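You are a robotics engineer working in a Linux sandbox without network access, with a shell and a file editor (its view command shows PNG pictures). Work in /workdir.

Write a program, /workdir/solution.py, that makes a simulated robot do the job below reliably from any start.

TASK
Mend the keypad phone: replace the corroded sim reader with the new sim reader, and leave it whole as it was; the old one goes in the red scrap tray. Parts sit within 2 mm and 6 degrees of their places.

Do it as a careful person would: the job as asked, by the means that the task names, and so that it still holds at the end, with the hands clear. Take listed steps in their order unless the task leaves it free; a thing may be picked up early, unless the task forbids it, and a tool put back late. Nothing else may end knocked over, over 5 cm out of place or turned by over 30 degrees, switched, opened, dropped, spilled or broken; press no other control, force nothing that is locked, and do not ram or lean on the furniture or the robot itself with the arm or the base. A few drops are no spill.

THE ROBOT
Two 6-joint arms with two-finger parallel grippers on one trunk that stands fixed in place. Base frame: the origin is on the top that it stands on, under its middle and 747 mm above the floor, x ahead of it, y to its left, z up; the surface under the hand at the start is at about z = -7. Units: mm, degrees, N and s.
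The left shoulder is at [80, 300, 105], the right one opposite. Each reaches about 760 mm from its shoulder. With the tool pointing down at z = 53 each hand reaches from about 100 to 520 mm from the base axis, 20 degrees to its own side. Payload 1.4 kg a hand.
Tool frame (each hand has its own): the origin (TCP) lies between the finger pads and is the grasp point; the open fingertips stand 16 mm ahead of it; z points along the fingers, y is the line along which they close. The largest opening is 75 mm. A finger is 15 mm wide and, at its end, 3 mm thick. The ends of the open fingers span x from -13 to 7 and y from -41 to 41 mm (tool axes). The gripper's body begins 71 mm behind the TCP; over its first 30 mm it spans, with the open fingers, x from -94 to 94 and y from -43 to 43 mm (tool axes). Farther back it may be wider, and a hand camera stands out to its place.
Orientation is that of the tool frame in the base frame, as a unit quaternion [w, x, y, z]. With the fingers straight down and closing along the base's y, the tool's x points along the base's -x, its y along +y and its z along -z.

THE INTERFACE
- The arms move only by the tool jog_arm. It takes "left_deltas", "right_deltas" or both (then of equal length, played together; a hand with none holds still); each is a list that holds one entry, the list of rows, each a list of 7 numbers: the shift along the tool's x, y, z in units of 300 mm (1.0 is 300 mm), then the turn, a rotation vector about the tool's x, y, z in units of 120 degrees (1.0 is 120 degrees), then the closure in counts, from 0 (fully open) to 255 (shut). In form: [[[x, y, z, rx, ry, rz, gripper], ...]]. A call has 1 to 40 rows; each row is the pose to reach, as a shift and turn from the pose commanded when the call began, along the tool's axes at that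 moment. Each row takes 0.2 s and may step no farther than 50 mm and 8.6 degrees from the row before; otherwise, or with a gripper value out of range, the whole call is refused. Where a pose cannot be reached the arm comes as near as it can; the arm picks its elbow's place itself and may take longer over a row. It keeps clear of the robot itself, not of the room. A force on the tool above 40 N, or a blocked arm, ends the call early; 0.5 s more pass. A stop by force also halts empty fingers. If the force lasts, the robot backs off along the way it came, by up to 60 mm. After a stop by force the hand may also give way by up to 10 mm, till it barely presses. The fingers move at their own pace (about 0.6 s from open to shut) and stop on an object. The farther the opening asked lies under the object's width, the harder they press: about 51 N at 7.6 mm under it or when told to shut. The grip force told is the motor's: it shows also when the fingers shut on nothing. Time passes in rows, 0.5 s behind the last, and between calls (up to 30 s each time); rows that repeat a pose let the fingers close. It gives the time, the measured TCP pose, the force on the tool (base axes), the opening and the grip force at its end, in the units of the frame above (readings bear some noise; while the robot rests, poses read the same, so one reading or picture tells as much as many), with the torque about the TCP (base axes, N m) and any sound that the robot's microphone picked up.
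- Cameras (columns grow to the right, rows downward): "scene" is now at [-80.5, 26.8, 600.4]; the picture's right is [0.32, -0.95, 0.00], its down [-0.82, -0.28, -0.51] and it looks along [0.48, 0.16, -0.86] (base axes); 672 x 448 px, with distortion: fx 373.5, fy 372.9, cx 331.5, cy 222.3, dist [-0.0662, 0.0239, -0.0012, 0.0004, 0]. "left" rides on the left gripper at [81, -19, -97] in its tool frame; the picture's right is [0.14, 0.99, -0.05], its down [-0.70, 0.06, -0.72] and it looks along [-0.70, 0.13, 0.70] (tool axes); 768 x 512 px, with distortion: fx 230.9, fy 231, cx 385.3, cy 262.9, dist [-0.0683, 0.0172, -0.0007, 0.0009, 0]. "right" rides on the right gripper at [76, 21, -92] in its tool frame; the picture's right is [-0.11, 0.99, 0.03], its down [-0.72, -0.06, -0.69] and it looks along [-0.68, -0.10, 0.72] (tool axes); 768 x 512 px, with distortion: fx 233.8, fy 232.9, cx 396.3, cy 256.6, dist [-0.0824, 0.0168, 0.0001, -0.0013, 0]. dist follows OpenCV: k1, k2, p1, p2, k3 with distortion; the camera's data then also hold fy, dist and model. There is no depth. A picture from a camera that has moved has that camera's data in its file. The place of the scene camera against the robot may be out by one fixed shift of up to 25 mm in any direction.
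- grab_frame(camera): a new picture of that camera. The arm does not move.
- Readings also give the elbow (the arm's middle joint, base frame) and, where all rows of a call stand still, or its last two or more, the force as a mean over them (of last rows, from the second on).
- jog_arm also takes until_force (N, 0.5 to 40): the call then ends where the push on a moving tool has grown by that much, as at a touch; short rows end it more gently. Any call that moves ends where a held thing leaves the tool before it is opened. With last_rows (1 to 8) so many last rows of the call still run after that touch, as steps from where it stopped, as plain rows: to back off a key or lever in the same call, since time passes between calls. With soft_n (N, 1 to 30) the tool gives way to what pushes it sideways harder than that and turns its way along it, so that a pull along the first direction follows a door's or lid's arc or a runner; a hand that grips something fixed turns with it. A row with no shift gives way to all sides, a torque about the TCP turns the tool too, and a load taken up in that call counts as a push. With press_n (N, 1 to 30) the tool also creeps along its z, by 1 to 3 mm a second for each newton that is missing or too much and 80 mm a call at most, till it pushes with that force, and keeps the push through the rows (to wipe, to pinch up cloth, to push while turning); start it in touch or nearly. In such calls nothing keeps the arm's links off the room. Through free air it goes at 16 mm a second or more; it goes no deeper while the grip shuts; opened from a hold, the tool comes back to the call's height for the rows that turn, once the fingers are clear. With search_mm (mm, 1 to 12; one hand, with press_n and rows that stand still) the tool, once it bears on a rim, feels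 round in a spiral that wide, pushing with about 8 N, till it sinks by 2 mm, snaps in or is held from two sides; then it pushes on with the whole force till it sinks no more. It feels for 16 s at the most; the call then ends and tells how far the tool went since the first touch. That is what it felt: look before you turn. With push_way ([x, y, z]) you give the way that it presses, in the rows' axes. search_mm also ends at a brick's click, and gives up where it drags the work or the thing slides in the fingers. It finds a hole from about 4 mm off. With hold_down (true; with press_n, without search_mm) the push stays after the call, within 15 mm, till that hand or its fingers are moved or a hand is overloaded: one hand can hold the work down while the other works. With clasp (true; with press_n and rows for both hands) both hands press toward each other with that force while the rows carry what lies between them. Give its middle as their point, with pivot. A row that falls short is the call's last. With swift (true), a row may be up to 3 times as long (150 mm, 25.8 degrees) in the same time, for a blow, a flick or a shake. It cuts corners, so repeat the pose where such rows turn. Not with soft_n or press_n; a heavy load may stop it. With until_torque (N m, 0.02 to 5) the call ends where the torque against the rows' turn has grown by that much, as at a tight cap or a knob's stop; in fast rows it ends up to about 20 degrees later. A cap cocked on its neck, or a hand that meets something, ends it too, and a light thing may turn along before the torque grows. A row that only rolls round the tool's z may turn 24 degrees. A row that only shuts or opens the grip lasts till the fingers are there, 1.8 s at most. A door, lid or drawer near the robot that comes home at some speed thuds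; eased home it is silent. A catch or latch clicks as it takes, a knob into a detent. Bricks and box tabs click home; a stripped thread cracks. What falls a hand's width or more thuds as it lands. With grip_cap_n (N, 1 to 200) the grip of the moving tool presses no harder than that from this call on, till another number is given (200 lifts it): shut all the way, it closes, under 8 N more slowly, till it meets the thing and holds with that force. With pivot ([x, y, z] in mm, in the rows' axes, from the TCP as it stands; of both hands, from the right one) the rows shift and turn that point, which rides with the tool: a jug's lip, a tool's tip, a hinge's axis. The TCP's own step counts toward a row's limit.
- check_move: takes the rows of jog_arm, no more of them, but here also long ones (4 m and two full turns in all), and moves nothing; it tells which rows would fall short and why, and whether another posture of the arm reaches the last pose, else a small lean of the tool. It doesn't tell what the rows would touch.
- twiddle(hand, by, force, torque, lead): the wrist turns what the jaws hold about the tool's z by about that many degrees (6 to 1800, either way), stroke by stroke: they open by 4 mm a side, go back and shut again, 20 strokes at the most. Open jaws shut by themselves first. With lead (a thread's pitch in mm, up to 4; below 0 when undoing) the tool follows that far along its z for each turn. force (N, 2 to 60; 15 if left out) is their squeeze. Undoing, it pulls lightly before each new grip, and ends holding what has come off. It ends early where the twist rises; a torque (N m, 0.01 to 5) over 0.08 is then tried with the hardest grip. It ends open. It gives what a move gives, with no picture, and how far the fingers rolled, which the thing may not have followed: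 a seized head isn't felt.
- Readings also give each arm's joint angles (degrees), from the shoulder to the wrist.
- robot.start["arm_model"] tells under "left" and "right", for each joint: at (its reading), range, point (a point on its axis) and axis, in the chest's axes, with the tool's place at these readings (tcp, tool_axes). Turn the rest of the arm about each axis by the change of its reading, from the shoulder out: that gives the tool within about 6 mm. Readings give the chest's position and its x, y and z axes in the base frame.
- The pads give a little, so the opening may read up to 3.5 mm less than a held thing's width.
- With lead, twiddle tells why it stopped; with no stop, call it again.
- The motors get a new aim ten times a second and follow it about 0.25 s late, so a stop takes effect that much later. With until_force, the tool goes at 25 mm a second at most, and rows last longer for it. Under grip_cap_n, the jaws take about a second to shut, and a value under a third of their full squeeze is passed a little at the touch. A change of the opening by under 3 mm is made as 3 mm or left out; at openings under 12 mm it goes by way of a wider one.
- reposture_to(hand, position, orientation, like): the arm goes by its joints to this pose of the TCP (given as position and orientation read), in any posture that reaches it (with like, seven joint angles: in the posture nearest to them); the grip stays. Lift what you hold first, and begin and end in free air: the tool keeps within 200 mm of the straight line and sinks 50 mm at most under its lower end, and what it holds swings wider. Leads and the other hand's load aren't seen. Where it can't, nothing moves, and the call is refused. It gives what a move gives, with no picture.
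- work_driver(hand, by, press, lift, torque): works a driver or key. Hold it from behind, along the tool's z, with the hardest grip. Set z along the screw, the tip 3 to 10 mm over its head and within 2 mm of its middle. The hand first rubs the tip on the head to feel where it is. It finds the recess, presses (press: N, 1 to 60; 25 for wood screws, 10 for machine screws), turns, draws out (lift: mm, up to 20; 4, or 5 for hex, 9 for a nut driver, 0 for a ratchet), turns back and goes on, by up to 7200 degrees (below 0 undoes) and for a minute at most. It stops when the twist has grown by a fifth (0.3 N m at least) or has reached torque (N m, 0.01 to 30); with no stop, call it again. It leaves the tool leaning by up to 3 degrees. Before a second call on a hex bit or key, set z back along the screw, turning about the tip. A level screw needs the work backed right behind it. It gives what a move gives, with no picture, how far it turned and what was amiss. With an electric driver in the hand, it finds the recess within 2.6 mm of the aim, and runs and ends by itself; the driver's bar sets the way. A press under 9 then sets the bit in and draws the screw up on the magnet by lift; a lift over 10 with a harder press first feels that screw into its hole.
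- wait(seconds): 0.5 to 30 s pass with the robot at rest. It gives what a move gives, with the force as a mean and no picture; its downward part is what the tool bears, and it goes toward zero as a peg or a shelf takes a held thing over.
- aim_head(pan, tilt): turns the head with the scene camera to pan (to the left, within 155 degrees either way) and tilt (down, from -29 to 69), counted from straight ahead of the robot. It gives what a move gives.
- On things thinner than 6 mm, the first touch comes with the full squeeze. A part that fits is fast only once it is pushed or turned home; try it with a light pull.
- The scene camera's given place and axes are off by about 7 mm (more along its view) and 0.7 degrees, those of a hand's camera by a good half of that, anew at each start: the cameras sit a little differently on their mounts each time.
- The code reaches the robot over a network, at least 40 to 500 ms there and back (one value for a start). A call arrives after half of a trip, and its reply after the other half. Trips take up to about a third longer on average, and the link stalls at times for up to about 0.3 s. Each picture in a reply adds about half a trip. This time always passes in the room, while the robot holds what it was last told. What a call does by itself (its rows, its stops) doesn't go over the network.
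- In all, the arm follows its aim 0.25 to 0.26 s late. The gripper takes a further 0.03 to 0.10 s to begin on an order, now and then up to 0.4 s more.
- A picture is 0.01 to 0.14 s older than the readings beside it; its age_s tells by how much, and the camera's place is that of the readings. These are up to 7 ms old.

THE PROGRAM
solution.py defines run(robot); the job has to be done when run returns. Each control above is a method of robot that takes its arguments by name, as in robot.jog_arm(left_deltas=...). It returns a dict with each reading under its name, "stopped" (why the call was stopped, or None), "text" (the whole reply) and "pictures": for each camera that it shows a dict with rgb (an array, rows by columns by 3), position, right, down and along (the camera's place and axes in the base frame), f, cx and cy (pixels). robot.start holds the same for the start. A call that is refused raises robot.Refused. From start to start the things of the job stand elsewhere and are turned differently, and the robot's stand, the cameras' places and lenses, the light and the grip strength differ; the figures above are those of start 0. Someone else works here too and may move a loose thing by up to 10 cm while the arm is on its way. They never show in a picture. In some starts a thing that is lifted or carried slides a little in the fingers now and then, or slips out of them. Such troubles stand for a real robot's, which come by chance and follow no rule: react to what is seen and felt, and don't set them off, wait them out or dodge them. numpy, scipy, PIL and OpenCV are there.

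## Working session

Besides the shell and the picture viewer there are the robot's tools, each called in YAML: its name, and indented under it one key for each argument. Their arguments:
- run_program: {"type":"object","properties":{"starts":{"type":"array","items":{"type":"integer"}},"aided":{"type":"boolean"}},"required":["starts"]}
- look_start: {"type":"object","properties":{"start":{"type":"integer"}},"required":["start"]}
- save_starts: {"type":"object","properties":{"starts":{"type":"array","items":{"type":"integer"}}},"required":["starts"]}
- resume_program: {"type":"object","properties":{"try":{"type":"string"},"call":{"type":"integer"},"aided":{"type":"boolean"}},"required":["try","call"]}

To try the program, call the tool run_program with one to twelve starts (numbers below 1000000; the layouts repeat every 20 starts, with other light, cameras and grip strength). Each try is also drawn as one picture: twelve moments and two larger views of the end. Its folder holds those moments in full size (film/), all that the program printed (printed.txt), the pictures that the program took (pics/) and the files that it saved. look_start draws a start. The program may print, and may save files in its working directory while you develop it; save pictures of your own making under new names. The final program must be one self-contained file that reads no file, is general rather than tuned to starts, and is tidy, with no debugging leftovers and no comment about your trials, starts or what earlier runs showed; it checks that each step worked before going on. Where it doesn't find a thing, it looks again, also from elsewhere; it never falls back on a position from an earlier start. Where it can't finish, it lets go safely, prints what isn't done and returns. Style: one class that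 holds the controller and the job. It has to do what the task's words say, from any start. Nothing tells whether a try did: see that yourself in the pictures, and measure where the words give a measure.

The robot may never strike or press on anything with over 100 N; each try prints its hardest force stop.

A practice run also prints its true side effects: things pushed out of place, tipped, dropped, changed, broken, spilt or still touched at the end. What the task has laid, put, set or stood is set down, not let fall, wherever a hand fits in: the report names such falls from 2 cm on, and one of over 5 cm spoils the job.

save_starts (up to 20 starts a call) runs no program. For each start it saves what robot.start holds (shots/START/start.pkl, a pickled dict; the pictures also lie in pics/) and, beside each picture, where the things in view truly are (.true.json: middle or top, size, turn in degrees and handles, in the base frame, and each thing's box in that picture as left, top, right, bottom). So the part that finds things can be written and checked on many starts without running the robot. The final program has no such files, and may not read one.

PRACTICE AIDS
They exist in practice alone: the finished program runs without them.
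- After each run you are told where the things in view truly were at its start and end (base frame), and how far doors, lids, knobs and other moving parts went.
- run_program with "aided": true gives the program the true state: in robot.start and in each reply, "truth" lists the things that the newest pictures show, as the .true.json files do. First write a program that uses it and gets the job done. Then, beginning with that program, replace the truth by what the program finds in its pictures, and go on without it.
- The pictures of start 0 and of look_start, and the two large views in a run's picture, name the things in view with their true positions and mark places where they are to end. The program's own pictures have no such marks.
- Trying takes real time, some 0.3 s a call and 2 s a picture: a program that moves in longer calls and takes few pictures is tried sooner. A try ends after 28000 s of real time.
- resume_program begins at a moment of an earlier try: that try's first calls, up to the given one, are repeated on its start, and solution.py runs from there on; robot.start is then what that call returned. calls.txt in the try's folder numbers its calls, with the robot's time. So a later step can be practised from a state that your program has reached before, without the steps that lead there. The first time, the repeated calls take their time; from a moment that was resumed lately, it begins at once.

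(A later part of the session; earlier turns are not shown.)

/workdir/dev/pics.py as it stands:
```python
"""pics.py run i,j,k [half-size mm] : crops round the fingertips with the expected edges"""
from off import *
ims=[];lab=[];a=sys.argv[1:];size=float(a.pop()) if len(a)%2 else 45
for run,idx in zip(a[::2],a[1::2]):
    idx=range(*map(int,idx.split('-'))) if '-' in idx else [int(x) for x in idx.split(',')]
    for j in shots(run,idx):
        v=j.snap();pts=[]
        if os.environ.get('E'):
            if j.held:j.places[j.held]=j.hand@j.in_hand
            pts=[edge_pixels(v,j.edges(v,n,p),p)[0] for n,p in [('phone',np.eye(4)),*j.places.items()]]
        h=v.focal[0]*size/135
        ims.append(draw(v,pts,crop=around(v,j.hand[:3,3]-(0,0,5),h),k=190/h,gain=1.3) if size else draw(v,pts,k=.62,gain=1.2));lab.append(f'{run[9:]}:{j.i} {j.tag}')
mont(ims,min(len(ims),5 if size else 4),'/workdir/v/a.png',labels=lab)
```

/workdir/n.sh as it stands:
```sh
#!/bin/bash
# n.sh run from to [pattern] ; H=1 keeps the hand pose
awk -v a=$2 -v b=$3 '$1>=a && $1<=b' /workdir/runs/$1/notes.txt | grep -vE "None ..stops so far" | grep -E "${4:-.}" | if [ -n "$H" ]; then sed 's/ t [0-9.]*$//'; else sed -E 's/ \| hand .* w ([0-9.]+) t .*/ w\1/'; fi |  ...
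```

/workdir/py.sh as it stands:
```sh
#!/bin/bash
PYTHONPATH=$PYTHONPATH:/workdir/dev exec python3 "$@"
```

```bash
cd /workdir && cat > dev/held.py <<'E'
import sys,glob,re,numpy as np
np.set_printoptions(precision=1,suppress=True,linewidth=200)
for f in sorted(sum((glob.glob(f'/workdir/runs/{int(n):03d}_*/notes.txt') for n in sys.argv[2:]),[])):
    G=[]
    for l in open(f):
        w=l.split()
        if w[1]=='grip':name=l.split('grip ')[1].split(' |')[0].rsplit(' ',2)[0]
        V=[np.array(x.split(),float) for x in re.findall(r'\[([-0-9. ]+)\]',l)]
        if w[1]=='hold':G.append((name,w[0],V[0],[]))
        if w[1]=='held':G[-1][3].append(np.r_[float(w[2]),V[0],V[1]])
    for name,i,h,R in G:
        R=np.array(R)
        if sys.argv[1] in name or sys.argv[1]=='all' or (sys.argv[1]=='slide' and (np.ptp(R[:,[1,3,5]],axis=0)>(1.2,.8,3)).any()):
            print(f.split('/')[3],i,name,'hold',h[[0,2,4]],'share',R[:,0].min(),'x',R[:,1],'z',R[:,3],'p',R[:,5])
E
./py.sh dev/held.py slide 11 12; echo; ./py.sh dev/held.py new 11 12 | cut -c1-200;  grep -h parked runs/012_start7/notes.txt
```

```text
011_start0 251 cover hold [0.1 6.4 0.2] share 0.65 x [-0.9  0.1  0.1  0.1  0.1 -1.  -0.9 -0.9 -1.  -1.1] z [7.2 6.8 7.  7.  6.9 7.3 7.2 7.2 7.2 7.7] p [ 0.1  0.6  0.7  0.7  0.7  0.1  0.1  0.1  0.1 -0.5]
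011_start1 304 cover hold [ 0.1  7.7 -0.6] share 0.7 x [-0.9 -0.9 -1.1 -1.1 -1.  -0.9 -1.  -1.  -1.2] z [7.  7.3 7.2 7.6 7.5 7.  7.2 7.4 7.9] p [-0.6 -0.5 -0.6 -0.5 -0.4 -0.6 -0.6 -0.5 -0.8]
011_start3 40 cover hold [0.4 5.  0.6] share 0.78 x [0.4 0.5 0.6] z [5.2 4.5 4. ] p [ 0.4 -0.5 -0.7]
011_start3 217 battery hold [ 0.5  4.4 -0.7] share 0.8 x [-1.6 -1.3 -1.6 -1.1 -1.1 -0.9] z [4.7 4.4 4.7 4.3 4.3 4.6] p [-0.1 -0.6  0.4 -0.9 -0.8 -2.7]
011_start3 266 cover hold [-0.3  6.9 -0.1] share 0.81 x [0.5 0.2 0.2 0.2 0.1 0.1 0.2 0.2 0.2 0.2 0.2 0.1] z [6.  7.2 7.2 7.2 7.2 7.1 6.9 7.1 6.8 7.  6.9 7.3] p [-0.9 -0.1 -0.1 -0.1 -0.1 -0.2 -0.2 -0.1 -0.2 -0.1 -0.1 -0.5]
011_start9 286 cover hold [ 0.8  7.2 -0.2] share 0.64 x [3.4 3.2 3.2 3.2 3.2 3.2 3.3 5.5] z [6.8 7.3 7.2 7.2 6.9 7.2 7.1 6.8] p [-0.7 -0.4 -0.5 -0.4 -0.5 -0.5 -0.5 -0.8]
012_start10 216 battery hold [-0.8  4.   0.6] share 0.72 x [-1.3 -1.1 -1.4 -0.9 -1.4 -0.8 -1.3 -0.9 -0.9] z [4.  3.7 4.  3.8 4.  3.7 4.  3.7 3.9] p [ 1.4  0.7  1.7  0.7  2.   0.8  2.1  0.9 -1. ]
012_start12 298 cover hold [-0.5  7.  -0.1] share 0.75 x [-0.7 -0.8 -1.  -0.7 -0.5 -0.8 -0.7 -0.3 -0.8] z [6.9 7.2 7.6 7.1 6.2 6.9 7.1 6.  7.6] p [ 0.   0.   0.3  0.  -0.7 -0.1 -0.  -0.8 -0.7]
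012_start14 267 cover hold [0.1 6.7 0.1] share 0.76 x [0.8 0.6 0.6 0.7 0.8 0.7 0.7 0.7 0.6 0.5] z [6.3 6.8 6.7 6.6 6.1 6.6 6.2 6.5 6.3 7. ] p [-0.   0.  -0.1 -0.1 -0.2 -0.1 -0.3 -0.2 -0.2 -0.3]
012_start15 239 cover hold [-0.5  6.3 -0.1] share 0.71 x [-0.7  0.6  0.6 -0.7 -0.8 -0.7] z [7.  7.  6.9 7.2 7.1 7.1] p [-0.5  0.2  0.2 -0.4 -0.5 -0.5]
012_start16 156 new reader hold [0.3 2.3 0. ] share 0.73 x [0.1 0.1 0.7 0.7 0.6 0.6 0.6] z [2.4 2.3 2.  2.  2.  2.  2. ] p [-3.5 -2.6  0.7  0.5  0.7  0.5  0.5]
012_start17 37 cover hold [ 1.2  5.9 -0.1] share 0.75 x [1.5 1.6 1.7] z [5.7 5.2 4.7] p [-0.4 -1.2 -1.7]
012_start17 196 battery hold [ 0.4  4.1 -0.3] share 0.66 x [-0.5 -0.6 -2.3 -0.6 -2.3 -0.6 -0.6 -0.3 -2.2 -0.6 -2.2 -2.1 -1.9 -1.8] z [3.2 3.4 3.9 3.3 3.9 3.4 3.3 3.2 3.9 3.4 3.9 3.9 3.6 3.5] p [-0.6 -1.2 -4.  -0.3 -3.9 -0.4 -0.1 -1.2 -3.7  0.1 -3.7 -4.6 -5.1 -4.6]
012_start17 275 cover hold [-0.   7.  -0.1] share 0.78 x [1.4 0.8 0.9 0.9 0.9 1.  1.  0.9] z [5.  6.4 6.3 6.3 6.4 5.9 6.  6.5] p [-1.3 -0.4 -0.4 -0.5 -0.4 -0.5 -0.5 -1.2]
012_start2 260 cover hold [0.2 6.2 0.2] share 0.81 x [ 0.1 -0.2 -0.2 -0.2 -0.1 -0.1 -0.1 -0.1 -0.2 -0.3] z [5.3 6.  5.9 5.8 5.5 5.6 5.8 5.5 5.6 6.2] p [ 0.1  0.4  0.3  0.3  0.3  0.3  0.3  0.3  0.3 -1. ]
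012_start7 36 cover hold [ 0.7  7.2 -0.2] share 0.76 x [0.6 0.9 1. ] z [7.3 6.5 6.1] p [-0.5 -1.1 -1.4]
012_start7 269 cover hold [-0.8  6.7  0.1] share 0.78 x [1.1 0.6 0.7 0.6 0.7 0.6 0.5] z [5.1 6.5 6.4 6.4 5.8 6.  6.5] p [-0.4  0.3  0.2  0.3  0.1  0.2 -0.6]
012_start8 234 cover hold [-0.1  6.1 -0.1] share 0.72 x [-0.3 -0.5 -0.5 -0.5 -0.4 -0.4 -0.4 -0.6] z [5.9 6.6 6.5 6.5 6.1 6.2 6.2 7. ] p [-0.5 -0.2 -0.2 -0.2 -0.3 -0.2 -0.3 -0.7]

011_start0 147 new reader hold [-0.3  2.6 -0.6] share 0.95 x [-0.4 -0.4 -0.4 -0.4 -0.4 -0.4] z [2.5 2.5 2.5 2.5 2.5 2.5] p [ 0.3  0.4 -0.2  0.1 -0.   0. ]
011_start1 167 new reader hold [-0.2  2.1 -0.2] share 0.67 x [-0.3  0.1  0.4  0.2  0.2  0.2  0.2  0.2] z [2.2 2.2 1.9 2.1 2.1 2.  2.1 2. ] p [-1.  -0.5 -0.1 -1.  -0.5 -0.7 -0.6 -1.3]
011_start13 168 new reader hold [ 0.1  2.5 -0.4] share 0.97 x [0.7 0.7 0.7 0.7 0.7 0.6] z [2.1 2.2 2.2 2.1 2.3 2.3] p [-0.9 -0.8 -0.8 -0.7 -0.9 -1.3]
011_start3 151 new reader hold [ 0.1  3.  -0.2] share 0.92 x [1.4 1.3 1.3 1.3 1.4 1.4] z [2.8 2.9 3.  2.9 2.9 2.9] p [-0.2 -0.  -0.7 -0.6 -0.7 -0.4]
011_start6 164 new reader hold [-0.5  2.4 -0.3] share 0.61 x [0.9 1.  1.2 0.9 1.1 0.9] z [2.3 2.3 2.2 2.5 2.2 2.5] p [-0.7 -1.2 -0.3  0.1 -0.7 -0.5]
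011_start9 166 new reader hold [ 0.   2.1 -0.4] share 0.91 x [0.7 0.7 0.8 0.7 0.7 0.7 0.7] z [2.  2.  2.  2.1 2.  2.1 2.1] p [-0.6 -0.4 -0.6 -0.4 -0.5 -0.8 -0.9]
012_start10 142 new reader hold [-0.   2.4 -0.8] share 0.76 x [-1.  -1.  -0.9 -0.9 -1.  -0.9 -0.9 -0.9 -0.8] z [2.1 2.2 2.2 2.1 2.2 2.1 2.1 2.2 2.1] p [-1.2 -1.5 -0.8 -0.6 -0.5 -0.4 -0.4 -1.1 -1.1]
012_start12 176 new reader hold [ 0.   2.1 -0.4] share 0.7 x [0.3 0.3 0.3 0.2 0.1 0.1 0.2 0.2 0.3] z [1.6 1.6 1.7 1.8 1.8 1.8 1.8 1.8 1.7] p [ 0.6 -0.1 -0.8 -0.3 -1.1 -0.7 -0.8 -1.2 -0.7]
012_start14 151 new reader hold [-0.   2.1 -0.2] share 0.91 x [ 0.2  0.1 -0.   0.1  0.   0.2  0.1] z [1.9 1.9 2.1 2.  1.9 1.8 1.9] p [-0.3  0.4 -0.4 -0.7 -0.7 -0.6 -0.9]
012_start15 137 new reader hold [ 0.4  2.5 -0.6] share 0.73 x [0.7 0.8 0.7 0.8 0.7 0.8] z [2.3 2.1 2.3 2.2 2.3 2.2] p [-0.2  0.5 -0.5 -0.9 -0.6 -1.1]
012_start16 156 new reader hold [0.3 2.3 0. ] share 0.73 x [0.1 0.1 0.7 0.7 0.6 0.6 0.6] z [2.4 2.3 2.  2.  2.  2.  2. ] p [-3.5 -2.6  0.7  0.5  0.7  0.5  0.5]
012_start17 139 new reader hold [-0.9  1.9 -0.3] share 0.87 x [-0.1 -0.2 -0.3 -0.3 -0.3 -0.3 -0.3] z [1.4 1.5 1.6 1.6 1.6 1.6 1.6] p [ 0.7  0.9 -0.3  0.4 -0.   0.  -0.3]
012_start18 144 new reader hold [-0.7  1.9 -0.3] share 0.94 x [-1.5 -1.6 -1.6 -1.7 -1.7 -1.6] z [1.7 1.8 2.  2.  2.1 2. ] p [-0.4  0.3 -0.9  0.1 -0.7 -0.5]
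012_start2 146 new reader hold [-0.7  2.3  0. ] share 0.78 x [-0.  -0.1 -0.  -0.1 -0.1 -0.  -0.1] z [1.9 1.9 1.9 2.  1.9 2.  2. ] p [0.8 0.7 0.  0.1 0.2 0.2 0.1]
012_start4 154 new reader hold [-0.1  1.6 -0.1] share 1.0 x [0.1] z [1.2] p [-0.1]
012_start4 185 new reader hold [0.  2.3 0.1] share 0.94 x [0.8 0.7 0.5 0.6 0.5 0.7 0.7] z [1.9 2.  2.1 2.1 2.2 2.1 2. ] p [ 0.2  0.2 -0.2 -0.3 -0.2 -0.1 -0.3]
012_start5 132 new reader hold [-0.   2.6 -0.2] share 0.95 x [-1.1 -1.1 -1.  -1.  -1.1 -1.1 -1.  -1.1] z [2.2 2.2 2.2 2.2 2.2 2.2 2.2 2.3] p [-0.1  0.2 -0.3 -0.1 -0.1 -0.1 -0.3 -0.2]
012_start7 146 new reader hold [-0.9  2.2 -0.4] share 0.76 x [-1.3 -1.3 -1.3 -1.2 -1.2 -1.2 -1.2 -1.3] z [2.  2.1 2.1 1.9 2.  2.  2.  2.1] p [ 0.3  0.4 -0.6  0.3 -0.3 -0.3  0.  -0.4]
012_start8 142 new reader hold [-0.8  2.5  0.4] share 0.96 x [-1.4 -1.4 -1.3 -1.4 -1.3 -1.3] z [2.3 2.3 2.2 2.3 2.2 2.3] p [1.1 1.4 0.5 1.2 0.8 0.7]
49 parked [-180.26 54.02 15.76 1.05 0.16 -0.08] | hand [-181.45 54.32 9.73 0.74 1.53 -0.40] F [-2.3, 3.8, 7.3] w 48.30 t 77.00
85 parked [-3.73 120.57 3.89 1.19 1.97 0.19] | hand [-3.27 120.75 -0.49 1.00 1.65 0.17] F [-4.9, 2.2, 4.7] w 32.20 t 133.40
```

```bash
cd /workdir && H=1 ./n.sh 012_start7 185 230 | grep -vE '^[0-9]+ (phone) ' | sed -E 's/ free \[[^]]*\]//'; grep -E "^[0-9]+ (recognise (cover|battery)|tray|parked)" runs/012_*/notes.txt | sed -E 's/runs.012_start//; s/.notes.txt//; s/ \| hand.*//' | cut -c1-150;  ./py.sh dev/pics.py 012_start7 186-225 0
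```

```text
185 fitted new reader False 0.89 [-0.60 -0.01 0.62 -0.26 0.16 0.35] | hand [-13.44 -0.35 35.47 -0.59 -0.35 0.44] F [-1.0, 0.2, 0.0] w 5.70
189 see battery 0.11 0.04 0.00 [-6.91 124.43 2.90 0.11 1.74 5.13] [-2.45 4.38 -0.88 -0.47 0.30 5.02] | hand [-5.46 119.17 18.84 0.32 -0.11 0.05] F [-1.8, 1.8, 0.4] w 48.40
193 recognise battery [0.90 0.90 0.90 0.56 0.56 0.52 0.42 0.38 0.00] [77.36 100.66 3.54 0.83 0.39 1.91] | hand [-18.97 121.58 60.61 0.37 -0.01 0.14] F [-1.2, 0.2, -0.7] w 75.00
197 see battery 0.87 0.87 0.01 [75.17 97.31 3.67 1.17 1.15 1.82] [-2.19 -3.36 0.13 0.33 0.77 -0.09] | hand [76.94 99.99 18.44 0.12 -0.23 1.56] F [-0.8, 0.4, 0.7] w 49.90
204 top battery -0.13 [-0.49 0.24 -0.13 -1.12 -0.81 0.34] | hand [74.67 97.53 3.56 0.06 0.32 2.17] F [-6.4, 2.0, 3.4] w 4.50
212 servo [-0.90 0.37 -0.07 -0.21 -0.36 0.32] | hand [74.35 97.68 -0.53 -0.22 -0.36 2.16] F [-2.9, 0.8, -0.8] w 43.50
213 grip battery 32.70 4 | hand [74.30 97.71 -0.54 -0.21 -0.35 2.16] F [-1.3, 0.8, -0.9] w 32.20
214 hold [0.97 -0.44 4.08 0.22 0.34 -0.32] | hand [74.30 97.71 -0.54 -0.21 -0.35 2.16] F [-1.3, 0.8, -0.9] w 32.20
214 held 0.90 [3.13 -0.20 3.95 0.45 0.90 0.29] | hand [74.30 97.71 -0.54 -0.21 -0.35 2.16] F [-1.3, 0.8, -0.9] w 32.20
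216 held 0.89 [3.34 -0.08 3.83 0.69 0.66 0.57] | hand [74.09 97.34 44.59 -0.06 -0.02 2.07] F [0.1, 1.0, -1.3] w 32.20
219 held 0.81 [3.14 -0.19 4.05 0.48 1.36 0.32] | hand [-16.68 2.81 41.05 -0.49 -0.56 -0.63] F [-2.7, 0.7, -1.2] w 32.20
226 held 0.88 [3.72 -0.25 3.59 0.07 0.33 -0.07] | hand [-15.90 -0.24 38.57 -0.70 -0.59 0.35] F [-2.4, 1.6, -0.9] w 32.20
230 held 0.81 [3.09 -0.19 4.05 0.64 1.69 0.34] | hand [-16.48 -0.38 39.88 -0.92 -0.53 -0.05] F [-2.0, 2.0, -1.2] w 32.20
10:49 parked [-210.08 -16.07 14.32 1.41 0.15 -0.46]
10:77 parked [-188.89 72.36 6.81 0.81 0.27 -0.68]
10:113 tray [3.00 -181.00 0.00 0.00 0.00 0.00] [9.24 -180.74 0.00 0.00 0.00 0.00]
12:49 parked [-148.87 92.84 15.42 1.64 -0.00 -0.12]
12:114 parked [-208.26 -5.77 5.89 1.62 -0.14 -0.16]
12:140 tray [14.10 -186.44 0.00 0.00 0.00 0.00] [19.61 -188.76 0.00 0.00 0.00 0.00]
14:64 parked [-182.45 53.75 12.76 1.76 1.04 0.14]
14:92 parked [-1.33 111.65 4.88 0.81 0.51 0.34]
14:121 tray [6.81 -177.80 0.00 0.00 0.00 0.00] [11.50 -179.77 0.00 0.00 0.00 0.00]
15:47 parked [37.68 121.77 11.92 1.54 0.78 0.33]
15:76 parked [-148.21 63.36 5.05 1.50 -0.45 -0.12]
15:102 tray [-3.18 -218.99 0.00 0.00 0.00 0.00] [2.46 -221.69 0.00 0.00 0.00 0.00]
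15:270 recognise cover [0.93 0.73 0.65 0.42 0.40 0.36 0.33 0.32 0.00] [-0.36 0.33 40.90 -0.15 -0.14 -0.33]
16:53 parked [-121.22 -95.65 13.22 1.28 0.94 -0.26]
16:82 parked [4.41 129.47 3.89 -0.63 1.39 0.32]
16:124 tray [13.02 -193.60 0.00 0.00 0.00 0.00] [19.70 -196.67 0.00 0.00 0.00 0.00]
17:52 parked [-285.40 -6.28 9.96 2.44 -1.60 0.10]
17:81 parked [-79.46 -85.98 3.77 2.18 0.40 0.34]
17:109 tray [16.51 -181.75 0.00 0.00 0.00 0.00] [21.62 -180.64 0.00 0.00 0.00 0.00]
18:57 parked [27.97 149.96 11.43 0.56 1.61 0.44]
18:86 parked [-119.64 -86.48 4.12 2.02 0.76 0.26]
18:113 tray [7.66 -181.83 0.00 0.00 0.00 0.00] [13.00 -178.00 0.00 0.00 0.00 0.00]
2:55 parked [-131.83 102.18 12.19 1.73 1.30 -0.14]
2:82 parked [-158.45 -47.16 5.58 1.31 0.35 0.18]
2:111 tray [13.97 -192.90 0.00 0.00 0.00 0.00] [19.11 -189.38 0.00 0.00 0.00 0.00]
4:55 parked [-202.42 -26.30 14.00 1.57 1.34 -0.05]
4:83 parked [-118.44 -97.78 4.50 1.04 0.71 -0.37]
4:118 tray [-2.00 -178.00 0.00 0.00 0.00 0.00] [3.00 -175.00 0.00 0.00 0.00 0.00]
5:47 parked [-159.36 74.83 11.31 1.89 0.83 -0.16]
5:75 parked [-198.20 -17.58 4.06 1.60 -0.42 -0.03]
5:102 tray [6.86 -187.53 0.00 0.00 0.00 0.00] [12.52 -190.79 0.00 0.00 0.00 0.00]
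7:49 parked [-180.26 54.02 15.76 1.05 0.16 -0.08]
7:85 parked [-3.73 120.57 3.89 1.19 1.97 0.19]
7:112 tray [12.54 -183.95 0.00 0.00 0.00 0.00] [14.62 -184.63 0.00 0.00 0.00 0.00]
7:193 recognise battery [0.90 0.90 0.90 0.56 0.56 0.52 0.42 0.38 0.00] [77.36 100.66 3.54 0.83 0.39 1.91]
8:50 parked [-207.61 -37.61 13.01 1.23 0.04 -0.23]
8:86 parked [-169.35 63.27 6.66 0.98 -0.33 -0.37]
8:112 tray [-38.79 -105.43 0.00 0.00 0.00 0.00] [-33.00 -101.03 0.00 0.00 0.00 0.00]
```

View /workdir/v/a.png

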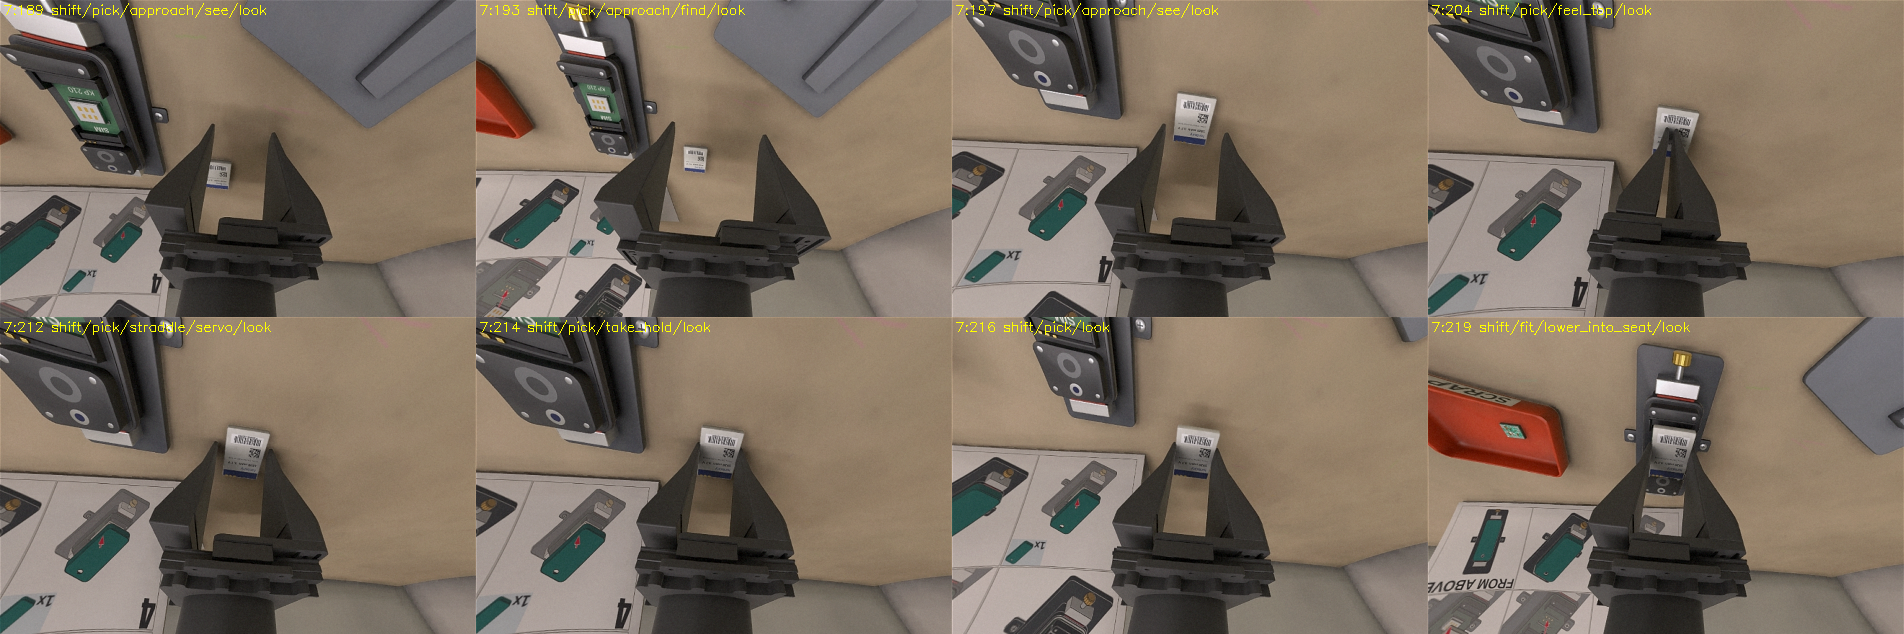

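```bash
cd /workdir && ls && wc -l src/*.py && cat build.sh && cat src/f_job.py
```

```text
build.sh
dev
n.sh
pics
py.sh
runs
shots
solution.py
src
start0
v
   79 src/a_geom.py
  119 src/b_shapes.py
  246 src/c_vision.py
  281 src/d_arm.py
  233 src/e_see.py
  315 src/f_job.py
 1273 total
#!/bin/bash
cd /workdir
if [ "$1" = final ]; then cat src/*.py | grep -v '#DEV' > solution.py; else cat src/*.py dev/trial.py "$@" > solution.py; fi
python3 -m py_compile solution.py; rm -rf __pycache__; wc -l solution.py
    # ------------------------------------------------------------ handling

    def servo(self, goal, tolerance):
        """Creep and look by turns until the hand is at the pose that goal() gives."""
        for _ in range(4):
            self.settle(goal(), tolerance)
            self.look()
            if norm(self.weights(tolerance) @ gap(self.hand, goal())) < 1.7:
                break
        self.note("servo", gap(goal(), self.hand))  #DEV

    def grip_pose(self, name, height):
        """The hand's pose across a part, with the fingertips this far over its top."""
        place = self.places[name]
        if tilt(place) < 5:
            place = pose(*place[:3, 3], rz=heading(place))
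        facing = unit((place[:3, 3] - self.shoulder)[:2]) + unit(self.base[:2, 0])
        return place @ pose(z=height, rz=0 if place[:2, 0] @ facing > 0 else 180)

    def over(self, goal, height):
        """The pose from which the hand comes to a goal when it sinks by this height."""
        return moved(goal, height * self.arc())

    def approach(self, name):
        """Bring the hand over a part and see it there; search for it if it isn't."""
        for _ in range(3):
            if name in self.places:
                self.set_opening(2 * self.body(name).half_y + 16)
                if not self.travel([self.grip_pose(name, 14)]):
                    raise RuntimeError(f"the {name} is out of reach")
                if self.see(name):
                    return
            self.find(name)
        raise RuntimeError(f"the {name} can't be made out")

    def rest_on(self, name, along=0.0):
        """Rest the nearly shut fingertips on a part, this far from its middle."""
        self.set_opening(4)
        start = self.over(self.grip_pose(name, 0) @ pose(along), 6)
        self.glide(start)
        self.settle(start, (0.9, 0.9, 2, 1.2, 1.2, 3))
        if not self.sink(5, 12):
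            raise RuntimeError(f"the {name} is not where it seemed")

    def feel_top(self, name):
        """Find the true height of a part by touch, and move its place along the camera's line of sight."""
        sight = (self.hand @ self.mount - self.places[name])[:3, 3]
        self.rest_on(name)
        trim = self.trim
        self.trim = trim + (0, 0, TOUCH_GIVE, 0, 0, 0)
        self.look()
        excess = apply(inv(self.places[name]), self.hand[:3, 3])[2]
        self.note("top", name, excess, numbers(inv(self.places[name]) @ self.hand))  #DEV
        self.places[name] = pose(*sight * excess / sight[2]) @ self.places[name]
        self.trim = trim
        self.lift(6)

    def check_grip(self):
        if self.held and self.opening < 2 * self.body(self.held).half_y - 4:
            raise RuntimeError(f"the {self.held} slipped out of the fingers")

    def straddle(self, name, depth):
        """Lower the open fingers beside a part, by sight."""
        self.set_opening(2 * self.body(name).half_y + 11)
        self.servo(lambda: self.grip_pose(name, -depth), ROUGH if depth > 5 else AT_DEPTH)

    def straddle_in_rails(self, name):
        """Lower the barely open fingers beside a reader until they rest on the rails of its seat."""
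        self.set_opening(2 * self.body(name).half_y + 1.9)
        self.servo(lambda: self.over(self.grip_pose(name, 0), 4), CENTRED)
        self.sink(5, 9)
        self.look()
        self.note("rails", numbers(inv(self.places[name]) @ self.hand))  #DEV

    def pick(self, name):
        """Take a part, from its seat or from where it lies."""
        self.approach(name)
        if self.off_seat(name) > 1.5:
            self.feel_top(name)
        seated = self.off_seat(name) < 2.5
        width, depth = 2 * self.body(name).half_y, PARTS[name].grip_depth
        for _ in range(3):
            if seated and not PARTS[name].snaps:
                self.straddle_in_rails(name)
            else:
                self.straddle(name, depth)
            self.set_opening(0)
            self.note("grip", name, width, depth)  #DEV
            if abs(self.opening + 0.5 - width) < 0.6 + width / 25:
                break
            depth += 1 if self.opening < width else -1
            self.set_opening(width + 11)
            self.rise(self.places[name][2, 3] + 6)
        else:
            raise RuntimeError(f"the fingers got no hold of the {name}")
        if name == "cover" and self.tray is None:
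            self.set_scale(self.opening / COVER_GRIP_WIDTH)
        self.take_hold(name)
        if seated:
            self.pull()
        self.rise(CARRY_HEIGHT + self.overhang())
        self.look()

    def set_scale(self, scale):
        self.note("scale", self.scale * 100, scale * 100)  #DEV
        self.places = {name: frame(place[:3, :3], place[:3, 3] * scale / self.scale) for name, place in self.places.items()}
        self.scale = scale

    def take_hold(self, name):
        """Note how a part sits between the fingers, which have squared it up."""
        view = self.look()
        held = inv(self.hand) @ self.grip_pose(name, 0)
        x, _, z, _, pitch, _ = numbers(held)
        turned = PARTS[name].snaps and (inv(self.hand) @ self.places[name])[0, 0] < 0
        self.held = name
        self.grip = self.in_hand = pose(x, 0, z, ry=pitch) @ pose(rz=180 * turned)
        self.note("hold", numbers(held))  #DEV
        self.see_held(view)

    def pull(self):
        """Pull harder and harder until the held part leaves its seat."""
        rest, height = self.readings, self.hand[2, 3]
        for force in range(3, 38, 3):
            self.drive([rest + self.load(force)] * 2)
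            self.check_grip()
            if self.hand[2, 3] > height + 3 + force / 8:
                self.note("pulled", force)  #DEV
                return
        self.drive([self.readings] * 2)
        raise RuntimeError(f"the {self.held} does not come out")

    def press(self, most):
        """Push down harder and harder, up to this force or until a part snaps in, and ease off."""
        rest = self.readings
        for force in range(7, most + 1, 5):
            done = self.drive([rest + self.load(-force)] * 3)
            self.note("press", force)  #DEV
            if self.latched or not done:
                break
        self.drive([self.aim + (self.readings - self.aim) * share for share in (0.4, 0.7, 0.9, 0.9)])

    def release(self):
        """Open the fingers round the held part and lift them clear."""
        name, self.held = self.held, None
        self.places[name] = self.hand @ self.in_hand
        self.set_opening(2 * self.body(name).half_y + 14)
        self.rise(self.places[name][2, 3] + 13)

    # ------------------------------------------------------------ steps

    def park(self, name):
        """Lay the held part on a bare piece of the table."""
        body, room = self.body(name), table_room(self.scene_view())
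        outline = [(x, y, 0) for x in np.linspace(-body.half_x, body.half_x, 7) for y in (-body.half_y, 0, body.half_y)]
        fingers = [(x, y * (body.half_y + 12), 0) for x in (0, 25) for y in (-1, 1)]
        spots = level_shifts(300, 10)
        margin = room(spots[:, None] + np.array(outline + fingers)).min(1)
        reach = norm((spots - self.shoulder)[:, :2], axis=1)
        worth = (np.minimum(margin, 25) + np.minimum(room(spots + (100, 0, 0)), 6) - norm(spots, axis=1) / 25
                 - np.maximum(np.abs(reach - 290) - 60, 0) / 8 - np.maximum(spots[:, 0], 0) / 10)
        best = [spots[k] for k in np.argsort(-worth)[:150] if margin[k] > 5]
        if not self.travel(pose(*spot[:2], 8 - body.foot) @ inv(facing_away(self.in_hand)) for spot in best):
            raise RuntimeError(f"there is no room to lay the {name} down")
        self.look()
        if not self.sink(6, 20):
            raise RuntimeError("the table is not where it seemed")
        self.note("parked", numbers(self.hand @ self.in_hand))  #DEV
        self.release()
        if not self.see(name):
            self.find(name)

    def spot_tray(self):
        """Find the scrap tray with the head camera."""
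        for pan in (0, -35, 35):
            self.robot.aim_head(pan=pan, tilt=62)
            tray = find_tray(self.scene_view())
            if tray is not None:
                return tray
        raise RuntimeError("the scrap tray was not found")

    def reach_tray(self):
        """Bring the hand over the tray, leaning outward as far as the reach demands."""
        outward = unit((self.tray[:3, 3] - self.shoulder) * (1, 1, 0))
        spot, axis = self.tray[:3, 3] - 8 * outward + (0, 0, CARRY_HEIGHT), np.cross(outward, (0, 0, 1))
        stands = (pose(*spot, *(lean * axis)) @ pose(rz=heading(self.base) + turn)
                  for lean in range(0, 70, 6) for turn in ((0, 30) if lean < 15 else (30, 50)))
        if not self.travel(stand for stand in stands if self.joints_for(raised(stand, -30)) is not None):
            raise RuntimeError("the scrap tray is out of reach")

    def scrap(self, name):
        """Lay the held part in the red tray."""
        self.tray = self.spot_tray()
        for _ in range(3):
            self.reach_tray()
            seen = find_tray(self.look())
            self.note("tray", numbers(self.tray), None if seen is None else numbers(seen))  #DEV
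            self.tray = self.spot_tray() if seen is None else seen
            if norm((self.tray - self.hand)[:2, 3]) < 22:
                break
        else:
            raise RuntimeError("the scrap tray is not where it seemed")
        self.glide(raised(self.hand, -28))
        if not self.sink(8, 25):
            raise RuntimeError("the scrap tray's floor was not felt")
        self.note("scrapped")  #DEV
        self.release()
        self.rise(CARRY_HEIGHT + 25)
        self.recognise(self.look(), name)  #DEV

    def lower_into_seat(self, name):
        """Line the held part up over its seat and let it sink in; try again if it lands on the rim."""
        seat, part = self.seat(name), PARTS[name]
        angle = min(30 / self.body(name).half_x, 1.2)

        def entry(height):
            return self.over(raised(seat, height) @ inv(self.in_hand), 3)

        if not self.travel([raised(entry(part.pocket), 4)]):
            raise RuntimeError("the phone is out of reach")
        self.look()
        for left in (2, 1, 0):
            if part.pocket > 3:
                self.servo(lambda: entry(part.pocket), ROUGH)
                self.glide(entry(3))
            self.servo(lambda: entry(min(part.pocket, 3)), (0.3, 0.3, 1.2, 1.5 * angle, 1.3 * angle, angle))
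            self.note("entry", name, gap(seat, self.places[name]))  #DEV
            self.sink(4, 10)
            self.look()
            self.note("sunk", name, gap(seat, self.places[name]))  #DEV
            if gap(seat, self.places[name])[2] < part.rest or not left:
                return
            self.lift(5)

    def fit(self, name):
        """Set the held part into its seat, press it home and check that it sits there."""
        part, self.latched = PARTS[name], False
        self.lower_into_seat(name)
        self.press(32 if part.snaps else 7)
        self.look()
        self.note("pressed", name, self.latched, gap(self.seat(name), self.places[name]))  #DEV
        self.release()
        self.approach(name)
        if self.off_seat(name) < 5 and not self.latched:
            for along in (0, -0.6, 0.6) if part.snaps else ():
                self.rest_on(name, along * self.body(name).half_x)
                self.press(32)
                self.rise(self.places[name][2, 3] + 10)
                if self.latched:
                    break
            self.approach(name)
            self.feel_top(name)
        self.note("fitted", name, self.latched, self.off_seat(name), gap(self.seat(name), self.places[name]))  #DEV
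        if not self.latched and (part.snaps or self.off_seat(name) > 1.3):
            raise RuntimeError(f"the {name} does not sit in its seat")

    def prepare(self):
        """Move the right arm out of the way, draw the left one in, and get to know the phone."""
        self.jog("right", self.read_hand("right"), [pose(260, -420, 110)], 0)
        self.glide(pose(self.shoulder[0] + 215, self.hand[1, 3], 100))
        self.feel_slack()
        self.find_phone()
        self.calibrate()
        self.places = {name: self.seat(name) for name in ("cover", "battery", "old reader")}

    def shift(self, name, put):
        """Take a part and put it somewhere, starting afresh when something goes wrong."""
        for left in range(4, -1, -1):
            try:
                if self.held is None:
                    self.pick(name)
                put(name)
                return
            except (RuntimeError, self.robot.Refused) as trouble:
                self.note("TROUBLE", name, trouble)  #DEV
                self.recover()
                if not left:
                    raise
                print(f"Trying the {name} again: {trouble}.")

    def recover(self):
        """Let the fingers come to rest; if they turn out to be empty, the part is lost near them."""
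        self.drive([self.readings] * 4)
        if self.held and self.opening < 2 * self.body(self.held).half_y - 4:
            self.places[self.held] = self.hand
            self.forget(self.held)
            self.held = None

    def withdraw(self):
        """Lay down whatever is still held, and take the hand well clear."""
        try:
            if self.held:
                self.park(self.held)
        except (RuntimeError, self.robot.Refused):
            if self.held:
                self.sink(2, 70)
                self.release()
        self.rise(110)

    def run(self):
        steps = [("cover", self.park, "take the cover off"), ("battery", self.park, "take the battery out"),
                 ("old reader", self.scrap, "scrap the old reader"), ("new reader", self.fit, "fit the new reader"),
                 ("battery", self.fit, "put the battery back"), ("cover", self.fit, "put the cover back")]
        try:
            self.prepare()
            while steps:
                self.shift(*steps[0][:2])
                steps.pop(0)
            print("The phone is mended.")
        except (RuntimeError, self.robot.Refused) as trouble:
            print(f"Stopped: {trouble}. Not done: {', '.join(words for _, _, words in steps)}.")
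        self.withdraw()


def run(robot):
    PhoneRepair(robot).run()
```

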